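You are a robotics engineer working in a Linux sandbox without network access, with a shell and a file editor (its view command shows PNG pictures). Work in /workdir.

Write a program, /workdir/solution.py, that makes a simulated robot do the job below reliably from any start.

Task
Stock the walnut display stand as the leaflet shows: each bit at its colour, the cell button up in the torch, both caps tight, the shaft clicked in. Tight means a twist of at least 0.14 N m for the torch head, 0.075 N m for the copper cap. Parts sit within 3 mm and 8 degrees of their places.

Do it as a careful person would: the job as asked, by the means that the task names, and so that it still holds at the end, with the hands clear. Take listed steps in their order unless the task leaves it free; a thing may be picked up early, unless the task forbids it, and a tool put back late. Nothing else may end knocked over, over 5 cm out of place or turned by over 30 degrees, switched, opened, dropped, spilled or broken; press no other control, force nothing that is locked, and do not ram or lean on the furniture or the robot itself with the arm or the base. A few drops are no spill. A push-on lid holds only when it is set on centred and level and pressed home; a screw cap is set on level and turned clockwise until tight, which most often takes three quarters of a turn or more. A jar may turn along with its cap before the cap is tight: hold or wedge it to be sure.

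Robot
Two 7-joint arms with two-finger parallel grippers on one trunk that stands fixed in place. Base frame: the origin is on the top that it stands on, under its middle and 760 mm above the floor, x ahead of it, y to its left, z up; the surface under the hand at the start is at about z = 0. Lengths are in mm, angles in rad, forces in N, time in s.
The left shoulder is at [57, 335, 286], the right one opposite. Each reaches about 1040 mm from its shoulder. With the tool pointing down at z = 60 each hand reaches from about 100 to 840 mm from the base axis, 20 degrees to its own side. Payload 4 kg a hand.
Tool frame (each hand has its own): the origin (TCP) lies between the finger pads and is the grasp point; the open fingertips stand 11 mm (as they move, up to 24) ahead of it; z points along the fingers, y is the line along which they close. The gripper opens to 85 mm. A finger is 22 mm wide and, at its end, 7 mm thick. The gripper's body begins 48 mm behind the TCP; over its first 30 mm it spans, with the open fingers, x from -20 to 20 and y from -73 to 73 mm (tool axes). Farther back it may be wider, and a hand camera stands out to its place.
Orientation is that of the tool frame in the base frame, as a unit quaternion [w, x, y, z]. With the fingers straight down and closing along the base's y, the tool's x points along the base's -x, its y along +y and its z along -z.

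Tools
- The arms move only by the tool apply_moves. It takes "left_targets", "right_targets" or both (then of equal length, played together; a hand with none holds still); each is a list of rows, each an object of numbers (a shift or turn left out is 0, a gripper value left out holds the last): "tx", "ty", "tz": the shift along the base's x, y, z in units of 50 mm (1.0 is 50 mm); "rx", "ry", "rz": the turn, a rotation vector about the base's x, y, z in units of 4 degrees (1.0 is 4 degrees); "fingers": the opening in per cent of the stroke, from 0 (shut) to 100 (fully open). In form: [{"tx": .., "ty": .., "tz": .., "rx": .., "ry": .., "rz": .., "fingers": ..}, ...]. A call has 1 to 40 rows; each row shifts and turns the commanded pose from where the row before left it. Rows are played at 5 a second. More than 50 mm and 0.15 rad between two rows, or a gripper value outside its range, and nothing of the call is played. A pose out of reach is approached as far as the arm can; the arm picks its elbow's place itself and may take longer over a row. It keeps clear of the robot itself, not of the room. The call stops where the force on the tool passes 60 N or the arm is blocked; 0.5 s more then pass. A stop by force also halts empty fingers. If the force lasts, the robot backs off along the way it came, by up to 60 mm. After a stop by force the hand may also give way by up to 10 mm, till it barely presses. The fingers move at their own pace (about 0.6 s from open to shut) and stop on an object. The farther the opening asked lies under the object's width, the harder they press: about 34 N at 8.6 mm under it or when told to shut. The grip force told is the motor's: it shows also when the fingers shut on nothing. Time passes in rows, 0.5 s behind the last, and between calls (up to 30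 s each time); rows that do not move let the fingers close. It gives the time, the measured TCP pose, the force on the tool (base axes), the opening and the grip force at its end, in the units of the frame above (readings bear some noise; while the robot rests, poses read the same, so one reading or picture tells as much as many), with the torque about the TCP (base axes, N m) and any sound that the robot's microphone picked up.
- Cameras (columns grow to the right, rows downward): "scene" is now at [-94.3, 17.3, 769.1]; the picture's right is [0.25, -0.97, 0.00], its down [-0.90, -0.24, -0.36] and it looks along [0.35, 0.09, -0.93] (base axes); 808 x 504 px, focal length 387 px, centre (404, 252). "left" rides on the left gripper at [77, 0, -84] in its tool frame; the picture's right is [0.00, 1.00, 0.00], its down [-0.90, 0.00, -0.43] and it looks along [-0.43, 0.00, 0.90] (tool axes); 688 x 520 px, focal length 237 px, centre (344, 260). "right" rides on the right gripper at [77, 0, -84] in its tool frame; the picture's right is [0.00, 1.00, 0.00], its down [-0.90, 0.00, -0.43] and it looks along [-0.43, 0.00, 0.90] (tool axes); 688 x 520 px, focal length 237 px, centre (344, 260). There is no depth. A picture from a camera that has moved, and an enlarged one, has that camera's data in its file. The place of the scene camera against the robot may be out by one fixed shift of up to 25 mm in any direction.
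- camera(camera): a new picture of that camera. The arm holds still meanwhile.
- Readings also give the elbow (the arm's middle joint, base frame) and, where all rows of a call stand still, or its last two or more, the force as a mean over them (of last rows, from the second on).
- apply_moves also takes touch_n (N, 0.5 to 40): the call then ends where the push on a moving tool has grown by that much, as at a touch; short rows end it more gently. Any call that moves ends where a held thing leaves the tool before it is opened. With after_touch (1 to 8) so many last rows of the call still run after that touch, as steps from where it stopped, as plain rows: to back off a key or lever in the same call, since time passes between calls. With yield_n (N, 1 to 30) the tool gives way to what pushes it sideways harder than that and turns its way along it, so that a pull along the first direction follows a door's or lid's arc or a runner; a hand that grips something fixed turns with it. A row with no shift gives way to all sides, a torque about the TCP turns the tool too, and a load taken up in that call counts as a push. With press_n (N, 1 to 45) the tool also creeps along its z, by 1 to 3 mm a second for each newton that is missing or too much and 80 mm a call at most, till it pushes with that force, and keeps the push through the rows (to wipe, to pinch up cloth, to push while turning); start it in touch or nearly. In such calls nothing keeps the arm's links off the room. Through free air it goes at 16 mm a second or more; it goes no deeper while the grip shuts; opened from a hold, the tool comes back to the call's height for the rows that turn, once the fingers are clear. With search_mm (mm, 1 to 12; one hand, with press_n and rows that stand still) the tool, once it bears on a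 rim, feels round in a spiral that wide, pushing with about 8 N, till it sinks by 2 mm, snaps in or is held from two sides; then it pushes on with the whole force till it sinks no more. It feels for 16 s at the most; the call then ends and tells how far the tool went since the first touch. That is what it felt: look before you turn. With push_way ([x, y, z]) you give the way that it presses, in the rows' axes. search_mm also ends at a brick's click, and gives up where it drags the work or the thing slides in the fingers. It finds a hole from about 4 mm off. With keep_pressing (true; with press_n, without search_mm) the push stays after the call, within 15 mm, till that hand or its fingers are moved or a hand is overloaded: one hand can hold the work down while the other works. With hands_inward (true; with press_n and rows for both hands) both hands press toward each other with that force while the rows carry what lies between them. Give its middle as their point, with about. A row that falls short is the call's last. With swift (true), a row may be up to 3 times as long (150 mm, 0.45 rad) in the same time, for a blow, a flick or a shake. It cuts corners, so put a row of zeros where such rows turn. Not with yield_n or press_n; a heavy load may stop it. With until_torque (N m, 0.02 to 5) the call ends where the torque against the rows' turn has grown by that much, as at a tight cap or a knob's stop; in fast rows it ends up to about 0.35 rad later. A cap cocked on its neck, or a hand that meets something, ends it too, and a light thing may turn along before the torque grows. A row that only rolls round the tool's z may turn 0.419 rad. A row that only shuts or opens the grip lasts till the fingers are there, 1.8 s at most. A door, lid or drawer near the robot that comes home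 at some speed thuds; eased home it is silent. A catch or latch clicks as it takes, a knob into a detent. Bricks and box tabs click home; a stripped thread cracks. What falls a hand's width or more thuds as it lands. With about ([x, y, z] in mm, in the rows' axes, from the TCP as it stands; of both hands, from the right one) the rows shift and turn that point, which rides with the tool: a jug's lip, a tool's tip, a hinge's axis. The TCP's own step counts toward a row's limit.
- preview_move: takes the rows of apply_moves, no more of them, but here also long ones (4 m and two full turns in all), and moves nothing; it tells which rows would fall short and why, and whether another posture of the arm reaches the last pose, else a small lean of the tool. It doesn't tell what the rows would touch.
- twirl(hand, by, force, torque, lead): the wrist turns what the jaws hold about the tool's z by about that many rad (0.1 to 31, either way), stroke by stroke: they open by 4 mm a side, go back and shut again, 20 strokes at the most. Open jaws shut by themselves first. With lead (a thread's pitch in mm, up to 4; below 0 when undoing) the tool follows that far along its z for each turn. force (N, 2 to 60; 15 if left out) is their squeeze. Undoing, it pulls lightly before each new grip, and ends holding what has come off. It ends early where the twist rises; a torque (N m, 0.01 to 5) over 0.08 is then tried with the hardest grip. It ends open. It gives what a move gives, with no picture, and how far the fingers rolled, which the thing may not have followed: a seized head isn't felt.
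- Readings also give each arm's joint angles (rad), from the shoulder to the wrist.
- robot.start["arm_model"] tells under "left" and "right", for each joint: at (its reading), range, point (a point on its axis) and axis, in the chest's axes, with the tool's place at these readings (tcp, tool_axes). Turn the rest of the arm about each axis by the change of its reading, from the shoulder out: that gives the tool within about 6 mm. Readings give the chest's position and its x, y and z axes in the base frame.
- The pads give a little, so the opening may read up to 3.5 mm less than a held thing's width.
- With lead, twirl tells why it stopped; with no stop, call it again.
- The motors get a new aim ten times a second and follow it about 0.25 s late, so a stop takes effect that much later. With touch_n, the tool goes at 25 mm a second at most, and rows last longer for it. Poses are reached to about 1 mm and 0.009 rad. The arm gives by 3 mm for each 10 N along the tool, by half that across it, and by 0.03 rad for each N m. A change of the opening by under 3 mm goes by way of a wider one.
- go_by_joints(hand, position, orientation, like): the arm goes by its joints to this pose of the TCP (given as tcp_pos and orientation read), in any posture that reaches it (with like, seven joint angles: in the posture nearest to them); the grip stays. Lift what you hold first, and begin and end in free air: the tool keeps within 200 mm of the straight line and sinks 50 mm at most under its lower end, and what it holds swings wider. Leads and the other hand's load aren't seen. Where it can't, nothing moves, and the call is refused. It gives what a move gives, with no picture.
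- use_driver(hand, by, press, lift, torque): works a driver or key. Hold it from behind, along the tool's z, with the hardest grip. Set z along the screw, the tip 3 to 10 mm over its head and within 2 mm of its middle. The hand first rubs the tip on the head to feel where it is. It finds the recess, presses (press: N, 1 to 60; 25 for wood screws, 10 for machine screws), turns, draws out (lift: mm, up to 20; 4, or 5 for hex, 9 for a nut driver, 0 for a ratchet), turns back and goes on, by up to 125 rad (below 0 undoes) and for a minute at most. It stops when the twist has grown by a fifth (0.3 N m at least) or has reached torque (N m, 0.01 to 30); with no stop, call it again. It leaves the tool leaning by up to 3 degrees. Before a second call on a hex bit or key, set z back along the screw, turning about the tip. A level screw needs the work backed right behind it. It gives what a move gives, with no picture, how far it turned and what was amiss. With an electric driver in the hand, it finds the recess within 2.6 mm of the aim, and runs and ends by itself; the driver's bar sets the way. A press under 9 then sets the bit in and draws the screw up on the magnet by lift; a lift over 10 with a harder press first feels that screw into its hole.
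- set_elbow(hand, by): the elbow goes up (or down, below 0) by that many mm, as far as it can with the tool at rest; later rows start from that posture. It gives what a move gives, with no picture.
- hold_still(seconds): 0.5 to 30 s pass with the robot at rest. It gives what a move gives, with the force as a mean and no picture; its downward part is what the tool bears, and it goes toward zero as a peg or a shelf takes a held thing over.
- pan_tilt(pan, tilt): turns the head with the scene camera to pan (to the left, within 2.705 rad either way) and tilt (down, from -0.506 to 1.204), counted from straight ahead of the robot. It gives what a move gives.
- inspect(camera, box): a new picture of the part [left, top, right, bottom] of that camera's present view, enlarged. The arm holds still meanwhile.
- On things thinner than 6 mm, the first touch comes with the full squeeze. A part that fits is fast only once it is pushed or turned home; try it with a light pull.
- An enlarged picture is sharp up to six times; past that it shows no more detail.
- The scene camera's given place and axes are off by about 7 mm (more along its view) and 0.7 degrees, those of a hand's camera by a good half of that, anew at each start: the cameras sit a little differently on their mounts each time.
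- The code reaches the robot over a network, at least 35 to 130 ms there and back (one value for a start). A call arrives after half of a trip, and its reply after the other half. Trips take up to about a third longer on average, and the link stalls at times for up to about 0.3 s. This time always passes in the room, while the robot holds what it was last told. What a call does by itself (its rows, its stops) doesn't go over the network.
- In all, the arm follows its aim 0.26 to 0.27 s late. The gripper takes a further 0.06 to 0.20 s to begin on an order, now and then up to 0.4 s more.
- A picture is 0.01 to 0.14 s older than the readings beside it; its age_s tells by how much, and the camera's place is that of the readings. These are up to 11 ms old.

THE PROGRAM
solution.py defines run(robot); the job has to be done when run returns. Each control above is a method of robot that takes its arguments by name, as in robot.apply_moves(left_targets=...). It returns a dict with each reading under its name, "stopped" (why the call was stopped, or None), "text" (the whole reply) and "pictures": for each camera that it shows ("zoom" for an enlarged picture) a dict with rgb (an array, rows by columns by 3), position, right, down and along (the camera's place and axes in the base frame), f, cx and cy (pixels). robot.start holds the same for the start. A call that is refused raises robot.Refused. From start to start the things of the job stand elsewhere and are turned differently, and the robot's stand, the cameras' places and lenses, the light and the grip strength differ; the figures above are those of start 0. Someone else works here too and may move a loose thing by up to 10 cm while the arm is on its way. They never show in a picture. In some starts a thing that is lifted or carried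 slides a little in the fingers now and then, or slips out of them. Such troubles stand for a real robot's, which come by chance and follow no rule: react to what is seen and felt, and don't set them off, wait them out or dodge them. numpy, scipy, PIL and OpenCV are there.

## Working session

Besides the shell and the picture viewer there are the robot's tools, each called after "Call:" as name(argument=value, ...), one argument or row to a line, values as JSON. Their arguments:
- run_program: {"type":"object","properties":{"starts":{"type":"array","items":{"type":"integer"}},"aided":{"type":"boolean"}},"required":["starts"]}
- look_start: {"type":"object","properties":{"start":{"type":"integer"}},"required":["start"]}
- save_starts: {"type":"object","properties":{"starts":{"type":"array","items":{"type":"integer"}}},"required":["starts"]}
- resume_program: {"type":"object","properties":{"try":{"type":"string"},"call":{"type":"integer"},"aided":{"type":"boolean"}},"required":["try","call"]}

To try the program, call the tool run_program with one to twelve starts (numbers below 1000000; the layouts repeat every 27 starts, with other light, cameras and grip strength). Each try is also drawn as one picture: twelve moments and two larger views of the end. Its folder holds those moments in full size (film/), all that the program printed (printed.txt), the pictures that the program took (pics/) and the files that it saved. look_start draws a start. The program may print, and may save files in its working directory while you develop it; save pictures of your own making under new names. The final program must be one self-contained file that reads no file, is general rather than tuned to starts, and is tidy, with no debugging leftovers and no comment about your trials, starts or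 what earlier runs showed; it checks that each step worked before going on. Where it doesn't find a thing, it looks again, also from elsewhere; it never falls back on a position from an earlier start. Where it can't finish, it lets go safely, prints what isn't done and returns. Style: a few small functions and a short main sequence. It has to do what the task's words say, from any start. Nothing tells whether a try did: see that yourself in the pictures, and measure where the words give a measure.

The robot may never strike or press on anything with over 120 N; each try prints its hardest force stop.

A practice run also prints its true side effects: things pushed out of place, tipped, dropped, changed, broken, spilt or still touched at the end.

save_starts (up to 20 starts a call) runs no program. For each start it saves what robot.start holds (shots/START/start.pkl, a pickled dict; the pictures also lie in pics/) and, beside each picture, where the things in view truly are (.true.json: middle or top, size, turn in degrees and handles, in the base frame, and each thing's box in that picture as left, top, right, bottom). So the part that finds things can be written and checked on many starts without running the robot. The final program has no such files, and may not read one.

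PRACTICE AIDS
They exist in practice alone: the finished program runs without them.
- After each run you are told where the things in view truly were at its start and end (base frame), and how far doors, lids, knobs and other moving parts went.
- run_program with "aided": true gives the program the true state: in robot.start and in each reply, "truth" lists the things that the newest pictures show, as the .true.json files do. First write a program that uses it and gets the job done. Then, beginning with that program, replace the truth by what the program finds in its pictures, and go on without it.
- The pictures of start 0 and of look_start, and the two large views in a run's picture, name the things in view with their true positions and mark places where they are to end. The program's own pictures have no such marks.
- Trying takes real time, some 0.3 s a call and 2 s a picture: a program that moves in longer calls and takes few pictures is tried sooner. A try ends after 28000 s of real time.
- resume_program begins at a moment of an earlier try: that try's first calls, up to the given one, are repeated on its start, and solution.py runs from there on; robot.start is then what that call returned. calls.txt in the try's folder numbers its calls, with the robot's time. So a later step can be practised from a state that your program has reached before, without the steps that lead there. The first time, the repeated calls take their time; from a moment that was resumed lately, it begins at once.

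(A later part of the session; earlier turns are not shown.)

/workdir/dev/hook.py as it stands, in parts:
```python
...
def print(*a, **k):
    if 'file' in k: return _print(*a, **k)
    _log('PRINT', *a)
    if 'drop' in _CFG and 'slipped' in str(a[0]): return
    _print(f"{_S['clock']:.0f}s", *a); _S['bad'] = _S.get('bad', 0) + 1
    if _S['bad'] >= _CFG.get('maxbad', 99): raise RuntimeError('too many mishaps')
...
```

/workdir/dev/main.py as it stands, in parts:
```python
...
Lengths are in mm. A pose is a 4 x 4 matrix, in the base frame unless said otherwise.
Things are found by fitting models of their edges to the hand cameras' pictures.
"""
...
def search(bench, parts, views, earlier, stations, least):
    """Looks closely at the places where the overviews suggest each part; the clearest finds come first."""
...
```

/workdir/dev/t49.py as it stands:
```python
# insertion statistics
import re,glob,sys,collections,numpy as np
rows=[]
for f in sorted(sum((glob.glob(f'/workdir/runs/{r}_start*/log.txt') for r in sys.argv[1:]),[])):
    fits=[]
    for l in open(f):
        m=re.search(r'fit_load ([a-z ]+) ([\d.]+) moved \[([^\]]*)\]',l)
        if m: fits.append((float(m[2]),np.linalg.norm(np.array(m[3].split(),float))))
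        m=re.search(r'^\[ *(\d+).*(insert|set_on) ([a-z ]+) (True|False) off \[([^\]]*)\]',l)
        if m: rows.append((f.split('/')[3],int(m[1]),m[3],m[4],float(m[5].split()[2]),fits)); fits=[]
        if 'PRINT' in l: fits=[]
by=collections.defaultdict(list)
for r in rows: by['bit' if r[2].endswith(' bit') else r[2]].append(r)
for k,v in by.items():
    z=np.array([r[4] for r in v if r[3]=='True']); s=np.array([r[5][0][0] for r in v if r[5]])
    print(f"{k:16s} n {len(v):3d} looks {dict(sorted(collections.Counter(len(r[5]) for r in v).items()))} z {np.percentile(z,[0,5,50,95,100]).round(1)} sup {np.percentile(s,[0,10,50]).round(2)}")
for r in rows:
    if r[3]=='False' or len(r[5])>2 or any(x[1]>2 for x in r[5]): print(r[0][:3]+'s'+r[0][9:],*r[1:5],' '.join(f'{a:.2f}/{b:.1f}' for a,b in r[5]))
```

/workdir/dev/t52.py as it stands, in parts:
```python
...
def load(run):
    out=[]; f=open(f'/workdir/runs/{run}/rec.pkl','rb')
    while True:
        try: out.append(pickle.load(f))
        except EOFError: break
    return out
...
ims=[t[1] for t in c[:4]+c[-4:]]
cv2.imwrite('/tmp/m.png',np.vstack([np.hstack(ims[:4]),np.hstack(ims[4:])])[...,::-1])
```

```bash
cd /workdir/dev; python3 t49.py 028 | cut -c1-250| head -60; python3 t49.py 024 026 | head -14 | cut -c1-200
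```

```text
torch barrel     n  12 looks {1: 12} z [-0.5 -0.1  0.3  1.7  2.4] sup [0.39 0.47 0.54]
driver handle    n  12 looks {1: 10, 2: 2} z [-0.2 -0.1  0.5  1.9  2.7] sup [0.44 0.46 0.54]
copper capsule   n  12 looks {1: 10, 2: 1, 3: 1} z [-2.7 -1.8  0.2  1.   1.1] sup [0.34 0.4  0.46]
cell             n  12 looks {1: 11, 2: 1} z [-2.7 -2.4 -1.8 -0.4 -0.1] sup [0.44 0.55 0.62]
copper cap       n  12 looks {1: 5, 2: 7} z [0.2 0.3 0.8 1.4 1.6] sup [0.34 0.37 0.48]
torch head       n  14 looks {1: 4, 2: 7, 3: 1, 5: 2} z [-0.4 -0.3  0.2  0.4  0.4] sup [0.36 0.39 0.57]
extension shaft  n  12 looks {1: 12} z [-17.1 -16.2  -1.9  -0.2  -0.2] sup [0.39 0.39 0.48]
pen              n  12 looks {1: 11, 2: 1} z [-0.5 -0.3  0.2  3.7  6.9] sup [0.56 0.59 0.64]
pry bar          n  12 looks {1: 11, 2: 1} z [-0.4 -0.4  0.   1.   1.5] sup [0.45 0.48 0.56]
bit rail         n  12 looks {1: 10, 2: 1, 3: 1} z [-0.1 -0.1  0.2  1.2  1.8] sup [0.55 0.6  0.66]
bit              n  75 looks {1: 59, 2: 12, 3: 1, 9: 1, 12: 2} z [-3.4 -1.1  0.   1.2  5. ] sup [0.21 0.34 0.46]
compass          n  12 looks {1: 11, 2: 1} z [-0.4 -0.2  0.2  1.7  2.9] sup [0.38 0.44 0.52]
token            n  12 looks {1: 12} z [-10.6  -5.2   0.2   0.6   0.8] sup [0.   0.39 0.51]
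028s139 87 driver handle True 2.73 0.62/3.2
028s139 307 red bit True 1.94 0.29/2.1
028s151 185 torch head True -0.17 0.71/2.1 0.69/0.1
028s158 392 blue bit True 1.45 0.44/0.1 0.38/0.2 0.36/0.8 0.38/0.0 0.34/0.1 0.34/0.5 0.31/0.4 0.37/0.4 0.31/0.2
028s158 472 white bit False 13.59 0.42/1.7 0.17/0.1 0.07/0.3 0.12/0.1 0.09/0.1 0.13/0.1 0.16/0.2 0.17/0.2 0.18/0.2 0.13/0.1 0.08/0.1 0.09/0.1
028s158 548 white bit False 13.42 0.34/0.1 0.14/0.1 0.09/0.1 0.07/0.1 0.08/0.1 0.09/0.1 0.14/0.1 0.04/0.0 0.12/0.1 0.14/0.1 0.08/0.1 0.18/0.2
028s158 559 white bit True 5.04 0.53/3.5 0.38/0.1
028s164 122 cell True -0.57 0.79/2.3
028s164 184 torch head True -0.36 0.71/2.1 0.68/0.2
028s168 395 orange bit True -3.35 0.62/2.0 0.50/0.3 0.55/0.7
028s168 411 yellow bit True -2.12 0.58/2.3
028s182 114 copper capsule True 0.7 0.46/0.1 0.49/0.1 0.55/0.4
028s182 130 cell True -0.13 0.55/2.0
028s182 208 torch head False 6.56 0.66/0.7 0.77/0.4 0.77/0.2 0.79/0.1 0.71/0.0
028s182 238 torch head False 5.75 0.71/0.0 0.73/0.1 0.73/0.0 0.73/0.1 0.70/0.1
028s182 276 torch head True 0.29 0.66/0.6 0.63/0.5 0.66/0.2
028s182 375 bit rail True 0.49 0.55/3.9 0.56/0.5
028s182 533 token True -10.6 0.56/10.5
028s186 286 bit rail True 0.71 0.59/0.3 0.67/0.1 0.61/0.2
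torch barrel     n  24 looks {1: 19, 2: 3, 4: 1, 10: 1} z [-0.4 -0.3  0.3  2.1  3. ] sup [0.41 0.47 0.55]
driver handle    n  25 looks {1: 24, 3: 1} z [-1.3 -0.4  0.6  2.4  2.8] sup [0.38 0.46 0.55]
copper capsule   n  31 looks {1: 29, 13: 2} z [-2.5 -0.5  0.2  0.7  3.1] sup [0.24 0.34 0.46]
cell             n  23 looks {1: 16, 2: 7} z [-3.2 -2.8 -2.2 -0.6 -0.5] sup [0.5  0.55 0.63]
copper cap       n  23 looks {1: 7, 2: 16} z [-0.7  0.   0.8  1.6  1.9] sup [0.22 0.3  0.46]
torch head       n  23 looks {1: 7, 2: 16} z [-1.2 -0.6  0.2  2.3  4.6] sup [0.39 0.49 0.55]
extension shaft  n  23 looks {1: 22, 3: 1} z [-17.8 -17.   -5.6   0.    0.6] sup [0.36 0.39 0.46]
pen              n  24 looks {1: 24} z [-0.5 -0.4  0.2  1.4  2.3] sup [0.5  0.52 0.64]
pry bar          n  30 looks {1: 25, 2: 1, 13: 4} z [-0.7 -0.6  0.1  1.   1.4] sup [0.35 0.47 0.58]
bit rail         n  32 looks {1: 31, 2: 1} z [-0.5 -0.4  0.3  1.5  2.3] sup [0.26 0.39 0.64]
bit              n 139 looks {1: 114, 2: 17, 3: 1, 4: 1, 6: 2, 7: 1, 11: 1, 12: 1, 13: 1} z [-1.5 -0.6 -0.   1.   4.1] sup [0.17 0.34 0.45]
compass          n  23 looks {1: 21, 2: 2} z [-0.4 -0.4  0.1  0.6  0.8] sup [0.41 0.47 0.52]
token            n  22 looks {1: 20, 2: 2} z [-6.7 -0.5  0.3  1.1  2.8] sup [0.2  0.4  0.52]
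024s101 217 extension shaft True -16.06 0.36/0.3 0.36/0.3 0.40/0.1
```

```bash
cd /workdir/dev; cat > t53.py <<'E'
# t53.py out cols run:n ...   raw pictures side by side
import pickle,cv2,numpy as np,sys
def load(run):
    out=[]; f=open(f'/workdir/runs/{run}/rec.pkl','rb')
    while True:
        try: out.append(pickle.load(f))
        except EOFError: break
    return out
R={}; ims=[]; cols=int(sys.argv[1])
for a in sys.argv[2:]:
    r,ns=a.split(':'); r=r.replace('s','_start'); rec=load(r)
    for n in ns.split(','):
        im=cv2.imdecode(rec[int(n)][2]['pictures']['zoom']['rgb'],1)[...,::-1].copy(); cv2.putText(im,a.split(':')[0]+':'+n,(5,20),0,.6,(255,255,255),2); ims.append(im)
while len(ims)%cols: ims.append(ims[0]*0)
m=np.vstack([np.hstack(ims[i:i+cols]) for i in range(0,len(ims),cols)])
k=min(1,1600/m.shape[1]); cv2.imwrite('/tmp/m.png',cv2.resize(m,None,fx=k,fy=k,interpolation=cv2.INTER_AREA))
E
python3 t53.py 2 028s186:398,404,414,426
```

```text
(no output)
```

View /tmp/m.png

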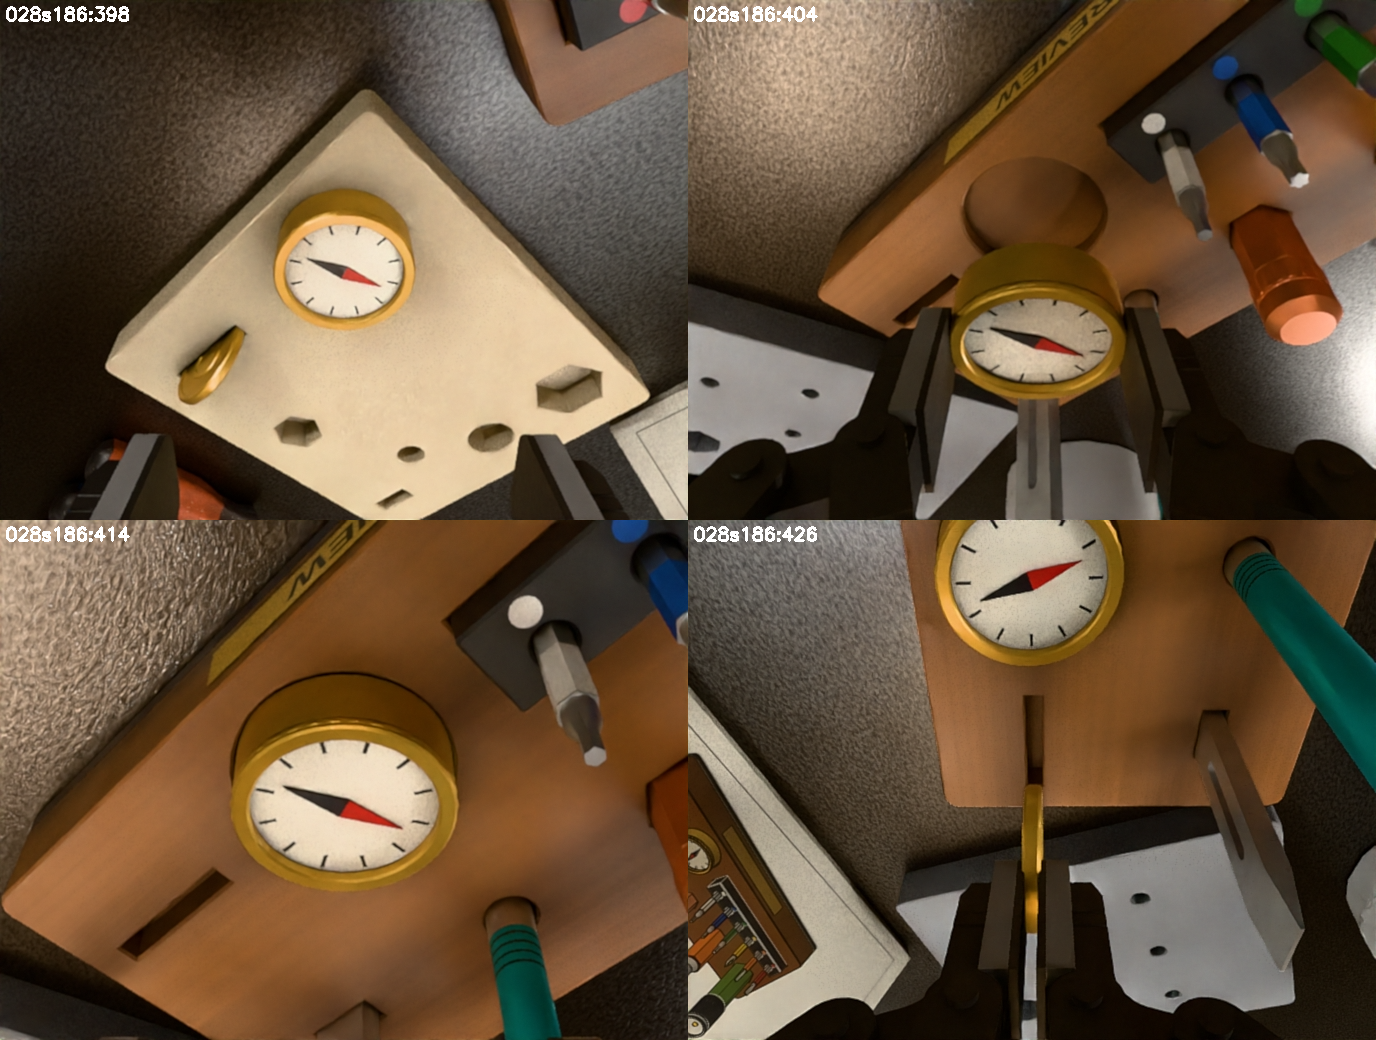

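```bash
cd /workdir/dev; W=170 ./lg 028_start182 176 212; echo ...;  W=170 ./lg 028_start182 238 278
```

```text
[176 419.6] l 9 {'touch_n': 6} [230.9,-53.9,81.4] F [-0.2,0.4,-0.6] o 39.4 j7 2.2 
[177 421.4] l 6 {'touch_n': 4} [229.8,-54.3,51.0] F [-0.3,0.3,0.7] o 39.4 j7 2.3 
[178 422.5] l 1 [229.9,-54.1,51.3] F [-0.6,-0.2,1.0] o 29.5 j7 2.3 
[179 423.7] l 3 [230.1,-55.4,72.7] F [-0.8,-0.1,-0.6] o 29.5 j7 2.2 
[180 427.2] l 14 [234.0,250.3,146.6] F [-0.4,-0.4,0.0] o 29.5 j7 3.0 
[181 427.2] slide stand 0.68 (194.5,151.1,0.0 y-92.4 t0.0)
[181 427.2] refit torch barrel 0.62 (225.7,252.9,10.0 y-92.8 t0.0)
[181 427.2] fit_roll fit_load torch head 0.66 moved [-0.64 0.03 0.21] [-0.05 -1.11 -0.03]
[181 427.2] take_aim (233.2,250.4,111.0 z>162 t150.9 r-180)
[182 429.2] l 6 {'touch_n': 5} [233.7,249.5,115.2] F [0.2,-0.5,0.1] o 29.5 j7 2.9 
[183 430.8] l 11 {'touch_n': 4} [233.8,249.8,113.3] F [0.7,0.1,0.4] o 29.5 j7 2.9 @ 5: TOUCH
[184 431.6] l 1 [233.1,250.3,118.2] F [0.6,-0.2,0.0] o 29.5 j7 2.9 
[185 432.8] l 3 {'touch_n': 3} [235.6,254.7,119.2] F [0.5,0.3,-0.7] o 29.5 j7 2.9 
[186 433.7] l 1 [233.0,250.0,119.4] F [-0.8,-0.1,-0.6] o 29.5 j7 2.9 
[187 433.7] refit torch barrel 0.00 (225.7,252.9,10.0 y-92.8 t0.0)
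[187 433.7] fit_roll fit_load torch head 0.77 moved [-0.34 0.05 0.11] [-0.07 -0.8 -0.04]
[187 433.7] take_aim (233.4,250.4,111.2 z>162 t150.1 r-180)
[188 434.7] l 1 {'touch_n': 5} [234.3,250.5,116.6] F [0.4,-0.2,0.3] o 29.5 j7 2.9 
[189 436.4] l 11 {'touch_n': 4} [233.5,251.1,113.3] F [-0.5,0.0,1.7] o 29.5 j7 2.9 @ 6: TOUCH
[190 443.7] l 33 [233.6,251.2,113.2] F [-0.8,1.0,4.0] o 29.5 j7 2.8 
[191 444.5] l 1 [233.4,251.1,117.6] F [0.4,-0.7,0.3] o 29.5 j7 2.8 
[192 445.8] l 3 {'touch_n': 3} [235.3,256.5,116.8] F [-0.3,0.1,-0.5] o 29.5 j7 2.8 
[193 446.6] l 1 [234.5,251.4,117.0] F [0.5,0.2,-0.2] o 29.5 j7 2.8 
[194 446.6] refit torch barrel 0.00 (225.7,252.9,10.0 y-92.8 t0.0)
[194 446.6] fit_roll fit_load torch head 0.77 moved [-0.17 0.04 0.08] [-0.08 -0.36 -0.04]
[194 446.6] take_aim (233.5,250.4,111.3 z>163 t149.7 r-180)
[195 447.6] l 1 {'touch_n': 5} [233.5,250.5,116.5] F [-0.5,-0.3,-0.7] o 29.5 j7 2.8 
[196 449.6] l 11 {'touch_n': 4} [233.6,250.8,113.2] F [0.3,-0.2,0.8] o 29.5 j7 2.8 @ 7: TOUCH
[197 456.8] l 33 [233.5,251.0,113.2] F [-0.9,1.1,6.1] o 29.5 j7 2.8 
[198 457.6] l 1 [234.1,250.2,117.3] F [-0.4,-0.1,0.2] o 29.5 j7 2.8 
[199 459.1] l 4 {'touch_n': 3} [234.5,256.4,117.4] F [-0.9,-1.1,-0.4] o 29.5 j7 2.8 
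[200 459.9] l 1 [233.6,250.9,117.3] F [-0.2,-0.3,-1.3] o 29.5 j7 2.8 
[201 459.9] refit torch barrel 0.00 (225.7,252.9,10.0 y-92.8 t0.0)
[201 459.9] fit_roll fit_load torch head 0.79 moved [-0.12 -0.02 0.01] [ 0.03 -0.28 0.01]
[201 459.9] take_aim (233.6,250.3,111.3 z>162 t149.4 r-180)
[202 461.2] l 1 {'touch_n': 5} [233.4,250.1,117.0] F [-0.7,0.0,0.0] o 29.5 j7 2.8 
[203 463.0] l 11 {'touch_n': 4} [233.5,249.9,113.4] F [-0.3,-0.1,0.8] o 29.5 j7 2.8 @ 6: TOUCH
[204 470.2] l 33 [233.7,250.3,113.8] F [1.3,0.4,3.0] o 29.5 j7 2.8 
[205 471.2] l 1 [233.8,250.3,117.9] F [0.7,0.4,0.3] o 29.5 j7 2.8 
[206 472.4] l 3 {'touch_n': 3} [235.1,255.9,117.9] F [-0.3,-0.4,-0.5] o 29.5 j7 2.8 
[207 473.2] l 1 [233.4,250.5,117.6] F [-0.2,0.2,-0.7] o 29.5 j7 2.8 
[208 473.2] refit torch barrel 0.00 (225.7,252.9,10.0 y-92.8 t0.0)
[208 473.2] fit_roll fit_load torch head 0.71 moved [-0.03 -0. 0. ] [-0. -0.12 -0. ]
[208 473.2] take_aim (233.6,250.3,111.3 z>162 t149.3 r-180)
[208 473.2] set_on torch head False off [0.17 0.05 6.56]
[209 474.2] l 1 [233.2,250.0,127.7] F [-0.7,-0.1,-0.5] o 29.5 j7 2.8 
[210 475.5] l 3 [233.7,249.2,147.5] F [0.1,-0.9,-0.5] o 29.5 j7 2.8 
[211 475.5] slide stand 0.71 (194.6,151.1,0.0 y-92.4 t0.0)
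[211 475.5] refit torch barrel 0.00 (225.7,252.9,10.0 y-92.8 t0.0)
[211 475.5] fit_roll fit_load torch head 0.71 moved [-0.01 0.04 0.01] [-0.01 0.09 -0. ]
[211 475.5] take_aim (233.6,250.3,111.4 z>163 t149.4 r-180)
[212 477.7] l 7 {'touch_n': 5} [232.9,250.4,117.1] F [0.7,0.3,-0.5] o 29.5 j7 2.8 
...
[238 521.4] refit torch barrel 0.00 (225.7,252.9,10.0 y-92.8 t0.0)
[238 521.4] fit_roll fit_load torch head 0.70 moved [-0.07 0.01 0.04] [-0.01 -0.11 -0. ]
[238 521.4] take_aim (233.7,250.3,111.4 z>163 t149.1 r-180)
[238 521.4] set_on torch head False off [-0.08 -0.34 5.75]
[239 522.4] l 1 [234.2,250.8,128.0] F [-0.9,0.6,0.1] o 29.5 j7 2.8 
[240 525.9] l 14 [230.1,-55.2,85.0] F [-0.1,0.8,-0.4] o 29.5 j7 2.0 
[241 525.9] slide beige tray 0.66 (223.5,-104.5,0.0 y-89.8 t0.0)
[241 525.9] fit_roll fit_load torch head 0.77 moved [-0.05 -0. -0.03] [-0.01 0.04 -0. ]
[241 525.9] take_aim (230.5,-54.3,52.0 z>-149 t149.1 r-180)
[242 528.0] l 6 {'touch_n': 5} [231.2,-54.7,56.1] F [0.2,0.2,0.2] o 29.5 j7 2.0 
[243 529.6] l 8 {'touch_n': 5} [231.3,-55.0,51.2] F [-0.1,-0.5,0.8] o 29.5 j7 2.0 @ 5: TOUCH
[244 530.7] l 1 [229.9,-55.0,51.2] F [0.0,-0.2,-0.1] o 39.6 j7 2.0 
[245 532.3] l 5 [231.2,-53.4,125.8] F [0.8,-0.7,1.1] o 39.6 j7 1.9 
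[245 532.3] PRINT torch head: the torch head does not go in
[247 532.3] plan_move torch head left cost 5.3 pick(229.9,-54.7,52.0 z>-150 t152.0 r180) put(233.1,254.5,111.4 z>-168 t152.0 r180) span 30.0 to torch barrel drop 0
[248 535.1] l 1 [229.4,-54.2,126.1] F [-0.3,-0.1,0.0] o 59.6 j7 1.9 
[250 535.1] slide beige tray 0.66 (223.6,-104.1,0.0 y-89.9 t0.0)
[250 535.1] support ['torch head'] 0.68
[251 537.9] l 9 {'touch_n': 6} [229.3,-55.2,83.4] F [0.0,0.8,0.1] o 38.7 j7 1.9 
[252 539.9] l 7 {'touch_n': 4} [229.9,-54.2,52.6] F [0.3,0.0,0.3] o 38.7 j7 2.0 
[253 541.1] l 1 [230.0,-54.3,52.9] F [0.4,-1.0,0.8] o 29.8 j7 2.0 
[254 542.4] l 3 [229.4,-55.2,72.4] F [0.0,0.2,-0.2] o 29.8 j7 1.9 
[255 545.9] l 14 [232.6,255.6,146.6] F [-1.0,0.0,0.3] o 29.8 j7 2.7 
[256 545.9] slide stand 0.65 (194.7,151.4,0.0 y-92.4 t0.0)
[256 545.9] refit torch barrel 0.00 (225.9,253.2,10.0 y-92.8 t0.0)
[256 545.9] fit_roll fit_load torch head 0.66 moved [-0.57 0.04 0.27] [ 0.04 -0.94 0.02]
[256 545.9] take_aim (233.4,254.8,112.2 z>-168 t151.1 r180)
[257 547.9] l 6 {'touch_n': 5} [232.1,254.1,117.3] F [0.5,0.4,0.0] o 29.8 j7 2.7 
[258 549.6] l 11 {'touch_n': 4} [232.8,254.7,114.8] F [0.4,-0.4,1.1] o 29.8 j7 2.7 @ 5: TOUCH
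[259 550.5] l 1 [232.6,254.4,120.2] F [-0.2,-0.4,0.1] o 29.8 j7 2.7 
[260 551.9] l 4 {'touch_n': 3} [232.0,260.1,120.2] F [-0.5,0.1,-0.7] o 29.8 j7 2.7 
[261 552.7] l 1 [232.9,253.9,120.1] F [-0.4,-0.8,-0.1] o 29.8 j7 2.7 
[262 552.7] refit torch barrel 0.00 (225.9,253.2,10.0 y-92.8 t0.0)
[262 552.7] fit_roll fit_load torch head 0.63 moved [-0.49 0.13 0.13] [-0.13 -0.98 -0.07]
[262 552.7] take_aim (233.6,254.8,112.4 z>-168 t150.1 r-180)
[263 553.7] l 1 {'touch_n': 5} [234.4,254.2,117.7] F [-0.2,0.3,-0.1] o 29.8 j7 2.7 
[264 555.3] l 11 {'touch_n': 4} [233.8,255.1,114.7] F [0.2,0.4,0.7] o 29.8 j7 2.7 @ 5: TOUCH
[265 562.6] l 33 [233.8,254.6,114.8] F [-0.4,-0.1,3.7] o 29.8 j7 2.7 
[266 563.4] l 1 [234.2,254.7,119.1] F [-0.2,-0.2,-0.1] o 29.8 j7 2.7 
[267 564.8] l 4 {'touch_n': 3} [232.6,261.0,118.4] F [-0.3,0.8,-0.2] o 29.8 j7 2.7 
[268 565.7] l 1 [233.7,255.3,118.9] F [0.1,-0.1,-0.2] o 29.8 j7 2.7 
[269 565.7] refit torch barrel 0.00 (225.9,253.2,10.0 y-92.8 t0.0)
[269 565.7] fit_roll fit_load torch head 0.66 moved [-0.2 -0.02 0.08] [-0. -0.41 -0. ]
[269 565.7] take_aim (233.7,254.8,112.5 z>-168 t149.7 r-180)
[270 566.7] l 1 {'touch_n': 5} [233.8,255.5,118.9] F [0.1,0.1,-0.2] o 29.8 j7 2.7 
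[271 568.5] l 11 {'touch_n': 4} [233.6,255.3,114.6] F [-0.5,-0.3,1.3] o 29.8 j7 2.7 @ 6: TOUCH
[272 575.8] l 33 [233.3,255.4,112.6] F [-0.2,-0.3,-0.8] o 29.8 j7 2.7 
[273 576.6] l 1 [232.8,255.3,118.8] F [0.1,-0.4,-1.4] o 29.8 j7 2.7 
[274 577.8] l 3 {'touch_n': 3} [233.6,255.8,118.3] F [0.5,-1.2,-1.4] o 29.8 j7 2.7 @ 3: TOUCH
[275 578.6] l 1 [233.3,255.7,119.4] F [1.2,-0.1,-1.5] o 29.8 j7 2.7 
[276 580.4] l 7 {'touch_n': 4} [233.7,255.0,112.5] F [0.0,-0.2,1.0] o 29.8 j7 2.7 @ 6: TOUCH
[276 580.4] set_on torch head True off [0.28 0.23 0.29]
[277 581.4] l 1 [233.6,255.0,112.5] F [-0.2,0.0,0.0] o 39.5 j7 2.7 
[278 583.0] l 5 [232.1,256.3,182.9] F [0.9,0.7,-0.4] o 39.5 j7 2.7 
```

```bash
cd /workdir/dev; sed -n '1,287p' src/b_vision.py
```

```text
# ---------------------------------------------------------------- vision

def reported_pose(picture):
    axes = np.c_[picture["right"], picture["down"], picture["along"]]
    return rigid(picture["position"], Rotation.from_matrix(axes).as_rotvec())


class View:
    """A picture of a hand's camera."""

    def __init__(self, picture, lens, opening):
        self.focal, self.centre = picture["f"], np.array([picture["cx"], picture["cy"]]) - 0.5
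        self.reported, self.lens, self.opening = reported_pose(picture), lens, round(opening)
        self.rgb = cv2.GaussianBlur(np.asarray(picture["rgb"], np.float32), (0, 0), 0.8)
        self.size = np.array(self.rgb.shape[1::-1])

    @property
    def tool(self):
        return self.lens.tool_at(self.reported)

    @property
    def eye(self):
        return self.tool @ self.lens.pose

    def project(self, points):
        seen = apply(inv(self.eye), points)
        return self.centre + self.focal * seen[..., :2] / np.maximum(seen[..., 2:], 10)

    def shows(self, point, margin=0):
        return np.all(np.abs(self.project(point) - self.size / 2) < self.size / 2 - margin)

    def spots(self, z):
        """The points at height z that the pixels show."""
        slopes = (np.indices(self.size).T - self.centre) / self.focal
        rays = np.insert(slopes, 2, 1, axis=2) @ self.eye[:3, :3].T
        return self.eye[:3, 3] + rays * (z - self.eye[2, 3]) / rays[..., 2:]

    def sample(self, image, pixels):
        flat = pixels.reshape(len(pixels), -1, 2).astype(np.float32)
        values = cv2.remap(image, flat, None, cv2.INTER_LINEAR, borderMode=cv2.BORDER_REPLICATE)
        return values.reshape(pixels.shape[:-1] + image.shape[2:])

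    def mask(self, solids, grow=0):
        """The pixels that convex solids cover."""
        mask = np.zeros(self.rgb.shape[:2], np.uint8)
        for solid in solids:
            depths = apply(inv(self.eye), solid)[:, 2] - 15
            near, far = np.nonzero((depths[:, None] <= 0) & (depths > 0))
            cuts = solid[near] + (solid[far] - solid[near]) * (depths[near] / (depths[near] - depths[far]))[:, None]
            if depths.max() > 0:
                pixels = self.project(np.vstack([solid[depths > 0], cuts]))
                cv2.fillConvexPoly(mask, cv2.convexHull(np.round(pixels * 4).astype(np.int32)), 1, shift=2)
        widen = cv2.dilate if grow > 0 else cv2.erode
        return widen(mask, np.ones((2 * abs(grow) + 1,) * 2, np.uint8)) > 0

    def covers(self, mask, pixels):
        """Which pixels lie under the mask or outside the picture."""
        inside = np.clip(pixels, 4, self.size - 5)
        column, row = np.round(inside).astype(int).T
        return mask[row, column] | np.any(inside != pixels, axis=1)

    def robot(self):
        """The robot's own solids that may be in view."""
        return [apply(self.tool, corners.reshape(-1, 3)) for corners, _ in hand_solids(self.opening)[:10]] + TRUNK


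def solids_of(things):
    return [apply(thing.pose, solid) for thing in things for solid in thing.solids]


def board_solids(things):
    return solids_of(thing for thing in things if thing.lines and not isinstance(thing, Part))


def sides_of(loops):
    """The straight pieces of closed lines, as pairs of ends."""
    return np.vstack([np.empty((0, 2, 3)), *(np.stack([loop, np.roll(loop, -1, 0)], 1) for loop in loops)])


def dotted(sides, step):
    """Points along straight pieces, and the pieces' directions."""
    spans = sides[:, 1] - sides[:, 0]
    ends = np.cumsum(norm(spans, axis=1))
    marks = np.arange(step / 2, ends.max(initial=0), step)
    side = np.searchsorted(ends, marks)
    directions = unit(spans[side])
    return sides[side, 1] - (ends[side] - marks)[:, None] * directions, directions


def prism_edges(solid, eye):
    """The edges of a prism that face an eye; of a round one's sides, only the two outermost."""
    low, high = np.split(solid, 2)
    axis = high.mean(0) - low.mean(0)
    front = np.sum(np.cross(np.roll(low, -1, 0) - low, high - low) * (eye - low), axis=1) > 0
    upright = front | np.roll(front, 1) if len(low) <= 6 else front != np.roll(front, 1)
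    return np.vstack([sides_of([low])[front | (axis @ (eye - low[0]) < 0)],
                      sides_of([high])[front | (axis @ (eye - high[0]) > 0)], np.stack([low, high], 1)[upright]])


def faces_eye(loop, eye):
    """Whether an eye looks at a closed line from its own side, and not just along it."""
    height = eye[2] - loop[:, 2].max() if loop[:, 2].any() else -eye[2]
    return height > 0.22 * norm(eye - loop.mean(0))


def behind(view, board, points):
    """Which points the face of the stand, a tray or the leaflet hides."""
    face = apply(board.pose, (board.lines + board.holes)[0])
    normal = np.cross(face[1] - face[0], face[2] - face[1])
    beyond = ((points - face[0]) @ normal) * ((view.eye[:3, 3] - face[0]) @ normal) < 0
    return beyond & view.covers(view.mask([face]), view.project(points)) if beyond.any() else beyond


def may_hide(part, thing, eye):
    """Whether a part may be in front of a thing."""
    if not isinstance(thing, Part):
        return True
    if part.parent is thing:
        return part.heights.max() > thing.heights.max()
    return part is not thing.parent and norm(part.middle - eye) < norm(thing.middle - eye)


def visible_edges(view, thing, others):
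    """Points on the thing's edges that the view shows: own place, direction, and whether a hole's."""
    where, eye, is_part = thing.pose, view.eye[:3, 3], isinstance(thing, Part)
    own_eye, step = apply(inv(where), eye), 1.2 if is_part else 2.5
    groups = [(*dotted(sides_of([loop for loop in loops if faces_eye(loop, own_eye)]), step), is_hole)
              for loops, is_hole in ((thing.lines, False), (thing.holes, True))]
    solids = sorted(thing.solids, key=lambda solid: abs(solid[:, 2].mean() - own_eye[2])) if is_part else []
    for k, solid in enumerate(solids):
        points, directions = dotted(prism_edges(solid, own_eye), step)
        front = view.mask([apply(where, nearer) for nearer in solids[:k]], -1)
        shown = ~view.covers(front, view.project(apply(where, points)))
        groups.append((points[shown], directions[shown], False))
    points, directions = (np.vstack([group[k] for group in groups]) for k in (0, 1))
    is_hole = np.repeat([group[2] for group in groups], [len(group[0]) for group in groups])
    placed = apply(where, points)
    nearer = [other for other in others if isinstance(other, Part) and may_hide(other, thing, eye)]
    hidden = view.covers(view.mask(view.robot() + solids_of(nearer), 4), view.project(placed))
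    for other in others if is_part else ():
        if not isinstance(other, Part):
            hidden |= behind(view, other, placed)
        elif other is thing.parent:
            hidden |= placed[:, 2] < other.heights.max()
    return points[~hidden], directions[~hidden], is_hole[~hidden]


def edge_strength(inner, outer, brightness, is_hole):
    """How marked the steps between pairs of colours are; at a hole's rim, only steps out of the dark."""
    step = (outer - inner) / np.sqrt(brightness + 15)
    grey = step.mean(2, keepdims=True)
    return np.where(is_hole[:, None], np.sqrt(3) * grey[..., 0], norm(grey + 2 * (step - grey), axis=2))


def bearings(view, thing, points, directions):
    """For points on edges: the picture's directions along and across, and its pixels per mm."""
    placed = apply(thing.pose, points)
    along = unit(view.project(apply(thing.pose, points + directions)) - view.project(placed))
    return along, np.c_[-along[:, 1], along[:, 0]], view.focal / apply(inv(view.eye), placed)[:, 2]


class Match:
    """The edges in a picture that lie within reach of a thing's own."""

    def __init__(self, view, thing, others, reach):
        self.view, self.thing = view, thing
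        points, directions, is_hole = visible_edges(view, thing, others)
        self.count, self.points, self.clarity = len(points), points[:0], np.zeros(0)
        if self.count < 8:
            return
        pixels = view.project(apply(thing.pose, points))
        along, outward, scale = bearings(view, thing, points, directions)
        steps = np.arange(-int(2 * reach * np.median(scale)) - 3, int(2 * reach * np.median(scale)) + 4) / 2
        strip = sum(view.sample(view.rgb, (pixels + k * along)[:, None] + steps[:, None] * outward[:, None])
                    for k in (-2, -1, 0, 1, 2)) / 5
        slope = edge_strength(strip[:, :-2], strip[:, 2:], strip.mean((1, 2), keepdims=True), is_hole)
        steps = steps[1:-1]
        peak = (slope * np.exp(-0.5 * (steps / scale[:, None] / reach) ** 2))[:, 1:-1].argmax(1) + 1
        before, top, after = (slope[np.arange(len(peak)), peak + k] for k in (-1, 0, 1))
        offset = steps[peak] + np.clip(0.25 * (before - after) / np.minimum(before - 2 * top + after, -1e-6), -0.5, 0.5)
        found = (top >= before) & (top >= after) & (top > 0.15)
        self.points, self.outward, self.scale = points[found], outward[found], scale[found]
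        self.pixels = (pixels + offset[:, None] * outward)[found]
        self.clarity = top[found] / (top[found] + 0.6)

    def errors(self):
        """How far the model's edges are from the picture's."""
        if not len(self.points):
            return np.zeros(0)
        pixels = self.view.project(apply(self.thing.pose, self.points))
        return np.sum((pixels - self.pixels) * self.outward, axis=1) / self.scale


def adjust(pairs, unknowns, others, reaches, matches=None):
    """Moves things till their edges fall on those in the pictures.

    pairs are (view, thing); unknowns are (thing, axes to move in, spread along and about each).
    Matches that are given serve for the first round.
    """
    starts = [thing.pose for thing, _, _ in unknowns]
    spreads = np.concatenate([spread for _, _, spread in unknowns]).astype(float)
    free, moves = spreads > 0, np.zeros(len(spreads))

    def move(values):
        moves[free] = values
        for (thing, axes, _), start, by in zip(unknowns, starts, moves.reshape(-1, 6)):
            thing.put(thing.parent, axes @ rigid(by[:3], by[3:] * DEG) @ inv(axes) @ start)

    def errors(values):
        move(values)
        off = np.concatenate([match.errors() * match.clarity for match in matches]) / (0.2 * reach)
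        return np.r_[np.sign(off) * np.sqrt(np.log1p(off ** 2)), values / spreads[free]]

    for reach in reaches:
        matches = matches or [Match(view, thing, others, reach) for view, thing in pairs]
        move(least_squares(errors, moves[free], max_nfev=8).x)
        matches = None


def tally(views, things, others):
    """How many points on the things' visible edges the pictures bear out, and how many there are."""
    total = count = 0
    for view, thing in itertools.product(views, things):
        match = Match(view, thing, others, 1.5)
        if len(match.points):
            total += np.sum(match.clarity / (1 + (match.errors() * match.scale / (1 + 0.3 * match.scale)) ** 4))
        count += match.count
    return total, count


def support(views, things, others):
    """The share of the things' visible edges that the pictures bear out, from 0 to 1."""
    total, count = tally(views, things, others)
    return total / (count + 10)


def hunt(views, thing, others, shifts, yaws=(0,)):
    """Gives a thing that one of the shifts and turns at which the pictures show most of its edges."""
    start, centre = thing.pose, rigid(apply(thing.pose, thing.solids[0].mean(0)))
    grain, fits = np.sort(norm(shifts - shifts[0], axis=1))[1], []
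    for yaw in yaws:
        thing.put(thing.parent, centre @ pose(yaw=yaw) @ inv(centre) @ start)
        votes, count = -norm(shifts, axis=1) / 100, 10
        for view in views:
            points, directions, is_hole = visible_edges(view, thing, others)
            if len(points):
                _, outward, scale = bearings(view, thing, points, directions)
                pixels = view.project(apply(thing.pose, points)[:, None] + shifts)
                across = (outward * np.maximum(0.6 * grain * scale, 1)[:, None])[:, None]
                inner, outer = view.sample(view.rgb, pixels - across), view.sample(view.rgb, pixels + across)
                strength = np.maximum(edge_strength(inner, outer, outer.mean(2, keepdims=True), is_hole), 0)
                votes, count = votes + np.sum(strength / (strength + 2), axis=0), count + len(points)
        fits.append((votes.max() / count, rigid(shifts[votes.argmax()]) @ thing.pose))
    thing.put(thing.parent, max(fits, key=lambda fit: fit[0])[1])


def slide(views, thing, others, reaches, spread=20, riders=(), lift=0):
    """Fits a thing that may have shifted and turned a little on the level, or seem lifted; gives its support."""
    centre = apply(thing.pose, thing.solids[0].mean(0))
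    turning = spread * 50 / np.ptp(solids_of([thing])[0][:, :2], axis=0).max()
    adjust(list(itertools.product(views, [thing, *riders])),
           [(thing, rigid(centre), (spread, spread, lift, 0, 0, turning))], others, reaches)
    return support(views, [thing, *riders], others)


def refit(views, part, others, reach):
    """Fits a part that is within reach of where it is thought to be; gives its support."""
    yaws = (0,) if part.parent else range(-9, 10, 3)
    hunt(views, part, others, level(np.mgrid[-9:10, -9:10].reshape(2, -1).T * reach / 9, 0), yaws)
    return slide(views, part, others, (1.2, 0.8), 2 if part.parent is None else 0.7)


def refit_loose(view, part, others):
    """The same for a loose part, which is also tried end for end and rolled over."""
    start, lowest, fits = part.pose, part.heights.min(), []
    rolls = (0, 90, 180, 270) if part.faces == 2 else (0, 30) if part.faces == 6 and abs(start[2, 2]) < 0.5 else (0,)
    for flip, roll in itertools.product((0, 180), rolls):
        part.local = start @ part.lookalike(flip, roll)
        part.local = raised(part.local, lowest - part.heights.min())
        score = refit([view], part, others, 7)
        total, count = tally([view], [part], others)
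        doubt = 1.6 if fits and score < 0.45 else 1.07 if flip or roll > 30 else 1
        fits.append(((total - 0.15 * count) / doubt, score, part.local))
    _, score, part.local = max(fits, key=lambda fit: fit[0])
    return score
```

```bash
cd /workdir/dev; python3 t53.py 3 028s182:181,187,201,211,256,269
```

```text
(no output)
```

View /tmp/m.png

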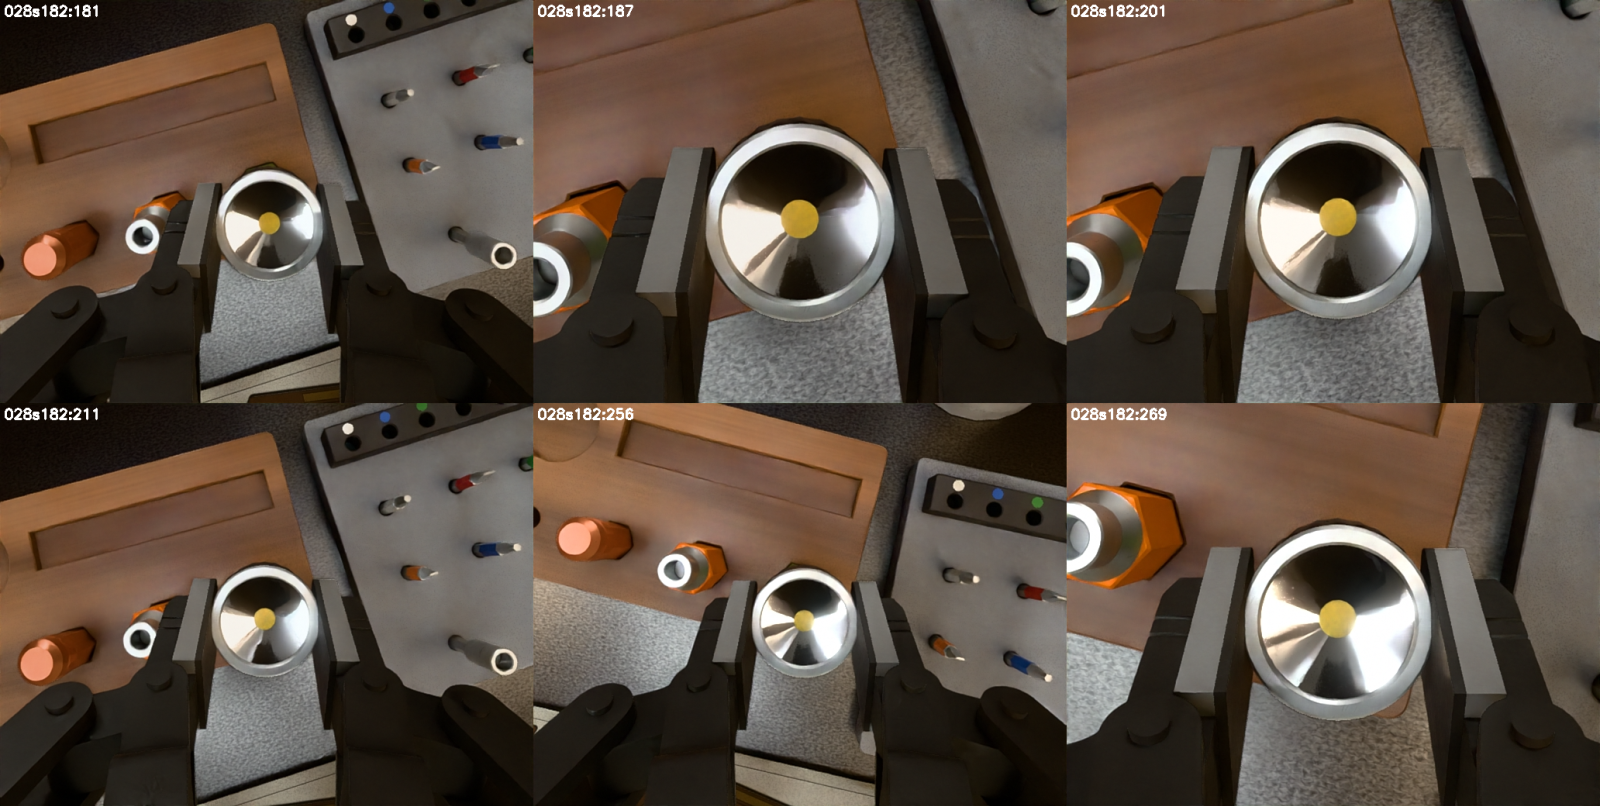

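```bash
cd /workdir/dev; cat > t54.py <<'E'
# tilt corrections of caps and attempts needed
import re,glob,sys,numpy as np
for name in sys.argv[1].split(','):
  out=[]
  for f in sorted(sum((glob.glob(f'/workdir/runs/{r}_start*/log.txt') for r in sys.argv[2:]),[])):
    fits=[]
    for l in open(f):
        m=re.search(r'plan_move '+name+r' .*put\(.* t([\d.]+)( r-?\d+)?\)',l)
        if m: lean=(180-float(m[1]))*(-1 if m[2] and abs(int(m[2][2:]))>90 else 1); fits=[]
        m=re.search(r'fit_load '+name+r' ([\d.]+) moved \[([^\]]*)\] \[([^\]]*)\]',l)
        if m: fits.append(np.array((m[2]+' '+m[3]).split(),float))
        m=re.search(r'(set_on|insert) '+name+r' (True|False)',l)
        if m: out.append((round(lean),f.split('/')[3][9:],len(fits),m[2][0],*fits[0][[0,1,3,4]].round(1),round(sum(fits)[4],1))); fits=[]
  print(name); 
  for o in sorted(out): print(' '.join(map(str,o)),end=' | ')
  print()
E
python3 t54.py "torch head,copper cap,compass" 024 026 028
```

```text
torch head
-28 101 2 T -0.7 0.0 -0.0 -0.8 -1.3 | -28 182 3 T -0.6 0.0 0.0 -0.9 -2.3 | -28 182 5 F -0.6 0.0 -0.0 -1.1 -2.7 | -28 182 5 F -0.0 0.0 -0.0 0.1 -0.2 | -15 145 1 T -0.5 0.1 0.0 0.1 0.1 | -15 168 2 T 0.1 0.0 0.0 -0.0 0.2 | -15 187 2 T -0.5 -0.0 -0.1 -0.3 -0.1 | -15 87 1 T 0.2 -0.1 -0.0 0.2 0.2 | 0 146 2 T -0.9 0.1 -0.2 0.3 0.4 | 0 154 2 T -0.1 -0.2 -0.0 0.2 0.3 | 0 154 2 T 0.7 -0.0 -0.0 1.2 0.6 | 15 102 2 T -0.8 0.0 0.0 0.0 0.3 | 15 105 2 T -0.3 0.1 0.1 0.3 0.6 | 15 135 2 T -0.8 0.1 -0.0 0.4 0.6 | 15 136 2 T -0.6 -0.1 -0.0 0.5 0.5 | 15 139 1 T -0.8 0.1 0.1 0.4 0.4 | 15 139 1 T -0.5 -0.0 0.0 -0.1 -0.1 | 15 140 2 T -1.2 0.1 0.1 -0.8 -0.8 | 15 142 2 T -0.6 0.0 0.1 0.0 0.1 | 15 151 2 T -1.8 0.2 0.0 0.8 0.9 | 15 158 1 T -0.4 0.1 -0.1 -0.1 -0.1 | 15 158 2 T -0.8 0.1 0.0 0.0 0.3 | 15 164 2 T -1.9 -0.1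 -0.1 0.6 0.6 | 15 165 1 T -1.0 0.1 -0.0 0.3 0.3 | 15 170 1 T -1.2 0.1 -0.0 -0.6 -0.6 | 15 171 2 T -1.6 0.1 0.0 1.2 1.3 | 15 183 1 T -0.9 0.0 -0.0 -0.1 -0.1 | 15 186 1 T -0.8 0.0 0.0 0.1 0.1 | 15 67 2 T -0.8 -0.1 0.0 0.4 0.7 | 15 68 2 T -1.0 0.0 0.0 0.3 0.7 | 15 69 2 T -0.2 0.2 -0.0 0.2 0.2 | 15 72 2 T -0.6 0.0 -0.0 0.5 0.8 | 15 80 2 T -0.5 -0.0 0.1 0.4 0.7 | 15 84 2 T -0.5 0.3 -0.0 0.4 0.6 | 15 93 1 T -0.7 0.0 0.1 0.4 0.4 | 15 98 2 T -1.5 0.0 0.0 -0.4 -0.3 | 28 157 1 T -0.4 0.1 0.1 0.5 0.5 | 
copper cap
0 145 1 T -0.5 0.1 0.0 0.2 0.2 | 0 146 2 T -0.2 -0.0 0.0 0.2 0.6 | 0 154 2 T -0.8 -0.3 0.1 0.1 0.6 | 0 154 2 T -0.6 -0.1 0.0 0.0 0.3 | 0 168 2 T 0.2 0.0 0.0 -0.0 0.1 | 0 87 2 T -0.2 -0.1 0.0 0.2 -0.1 | 15 101 2 T -0.4 -0.0 0.0 0.2 0.8 | 15 105 2 T -0.6 0.2 -0.1 0.2 0.5 | 15 135 2 T -1.0 0.0 0.0 -0.2 0.0 | 15 164 2 T -0.4 -0.0 -0.0 0.1 0.5 | 15 170 1 T -0.8 0.1 -0.0 -0.2 -0.2 | 15 182 2 T -0.5 -0.1 0.0 0.2 0.6 | 15 186 1 T -0.6 0.0 0.0 0.1 0.1 | 15 187 1 T -0.4 -0.1 -0.0 -0.2 -0.2 | 15 80 2 T -1.0 0.1 -0.0 -0.1 0.3 | 15 98 2 T -0.6 -0.0 0.0 -0.2 -0.0 | 28 102 2 T 0.4 0.2 -0.0 -0.0 0.2 | 28 136 2 T -0.8 -0.0 -0.0 -0.2 -0.2 | 28 139 2 T -0.8 0.0 -0.0 -0.2 -0.4 | 28 139 2 T -0.0 0.2 -0.1 0.1 0.1 | 28 140 1 T -0.4 0.0 -0.0 0.1 0.1 | 28 142 1 T -0.0 0.0 0.0 0.2 0.2 | 28 151 2 T -0.8 0.1 0.0 -0.1 0.1 | 28 157 1 T -0.6 0.1 -0.0 -0.3 -0.3 | 28 158 1 T -0.4 0.1 0.0 0.1 0.1 | 28 158 2 T -0.7 0.0 -0.0 0.0 0.2 | 28 165 2 T -0.8 0.1 -0.0 -0.0 0.0 | 28 171 1 T -0.9 0.2 -0.0 -0.1 -0.1 | 28 183 1 T -0.8 0.0 -0.0 -0.2 -0.2 | 28 67 1 T -0.6 -0.1 0.0 -0.4 -0.4 | 28 68 2 T -1.0 0.1 -0.0 -0.1 -0.1 | 28 69 2 T -0.6 0.2 -0.0 -0.2 -0.1 | 28 72 1 T -0.8 -0.0 0.0 -0.4 -0.4 | 28 84 2 T -0.8 0.2 -0.1 0.2 0.2 | 28 93 2 T -0.9 0.1 -0.0 -0.0 -0.2 | 
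compass
0 102 1 T 0.1 -0.1 0.0 -0.4 -0.4 | 0 135 1 T -0.4 -0.0 0.0 -0.8 -0.8 | 0 136 1 T -0.0 -0.0 -0.1 -0.4 -0.4 | 0 139 1 T -0.3 -0.0 -0.0 -0.5 -0.5 | 0 139 1 T -0.2 -0.2 0.1 -0.6 -0.6 | 0 140 1 T -0.0 -0.2 -0.0 -0.5 -0.5 | 0 142 1 T -0.0 -0.2 0.1 -0.4 -0.4 | 0 145 1 T -0.3 0.1 -0.0 -0.3 -0.3 | 0 146 2 T -0.3 0.0 -0.0 -0.6 -0.6 | 0 151 1 T -0.7 -0.0 -0.1 -0.7 -0.7 | 0 157 1 T 0.2 -0.3 0.5 -0.7 -0.7 | 0 158 1 T -0.2 -0.1 0.0 -0.4 -0.4 | 0 158 1 T -0.1 -0.2 0.0 -0.1 -0.1 | 0 164 1 T -0.1 0.1 0.0 -0.5 -0.5 | 0 165 2 T -0.1 -0.1 0.1 -0.6 -0.8 | 0 168 1 T -0.1 0.1 -0.0 0.5 0.5 | 0 170 1 T -0.2 -0.1 0.0 0.5 0.5 | 0 171 1 T -0.5 -0.2 0.0 -0.5 -0.5 | 0 183 1 T -0.2 0.0 -0.1 -1.0 -1.0 | 0 67 1 T -0.0 -0.2 0.1 0.5 0.5 | 0 68 1 T -0.1 -0.1 0.0 -0.4 -0.4 | 0 69 1 T -0.4 -0.1 -0.0 -0.6 -0.6 | 0 72 1 T -0.1 0.1 -0.1 -0.5 -0.5 | 0 80 1 T -0.0 -0.0 -0.1 -0.6 -0.6 | 0 84 1 T -0.3 -0.2 0.0 -0.3 -0.3 | 0 87 1 T -0.4 -0.0 -0.0 -0.7 -0.7 | 0 93 1 T -0.3 -0.0 0.0 -0.7 -0.7 | 0 98 1 T -0.4 -0.2 -0.0 -0.4 -0.4 | 15 101 2 T -0.3 0.0 0.2 -0.0 -0.4 | 15 105 1 T -0.4 -0.1 0.0 -0.6 -0.6 | 15 154 1 T -0.4 -0.1 0.0 -0.5 -0.5 | 15 154 1 T -0.4 -0.0 -0.0 0.1 0.1 | 15 182 1 T -0.0 0.0 0.1 0.2 0.2 | 15 186 1 T -0.1 -0.0 0.0 -0.4 -0.4 | 15 187 1 T -0.5 0.0 0.2 -0.5 -0.5 | 
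```

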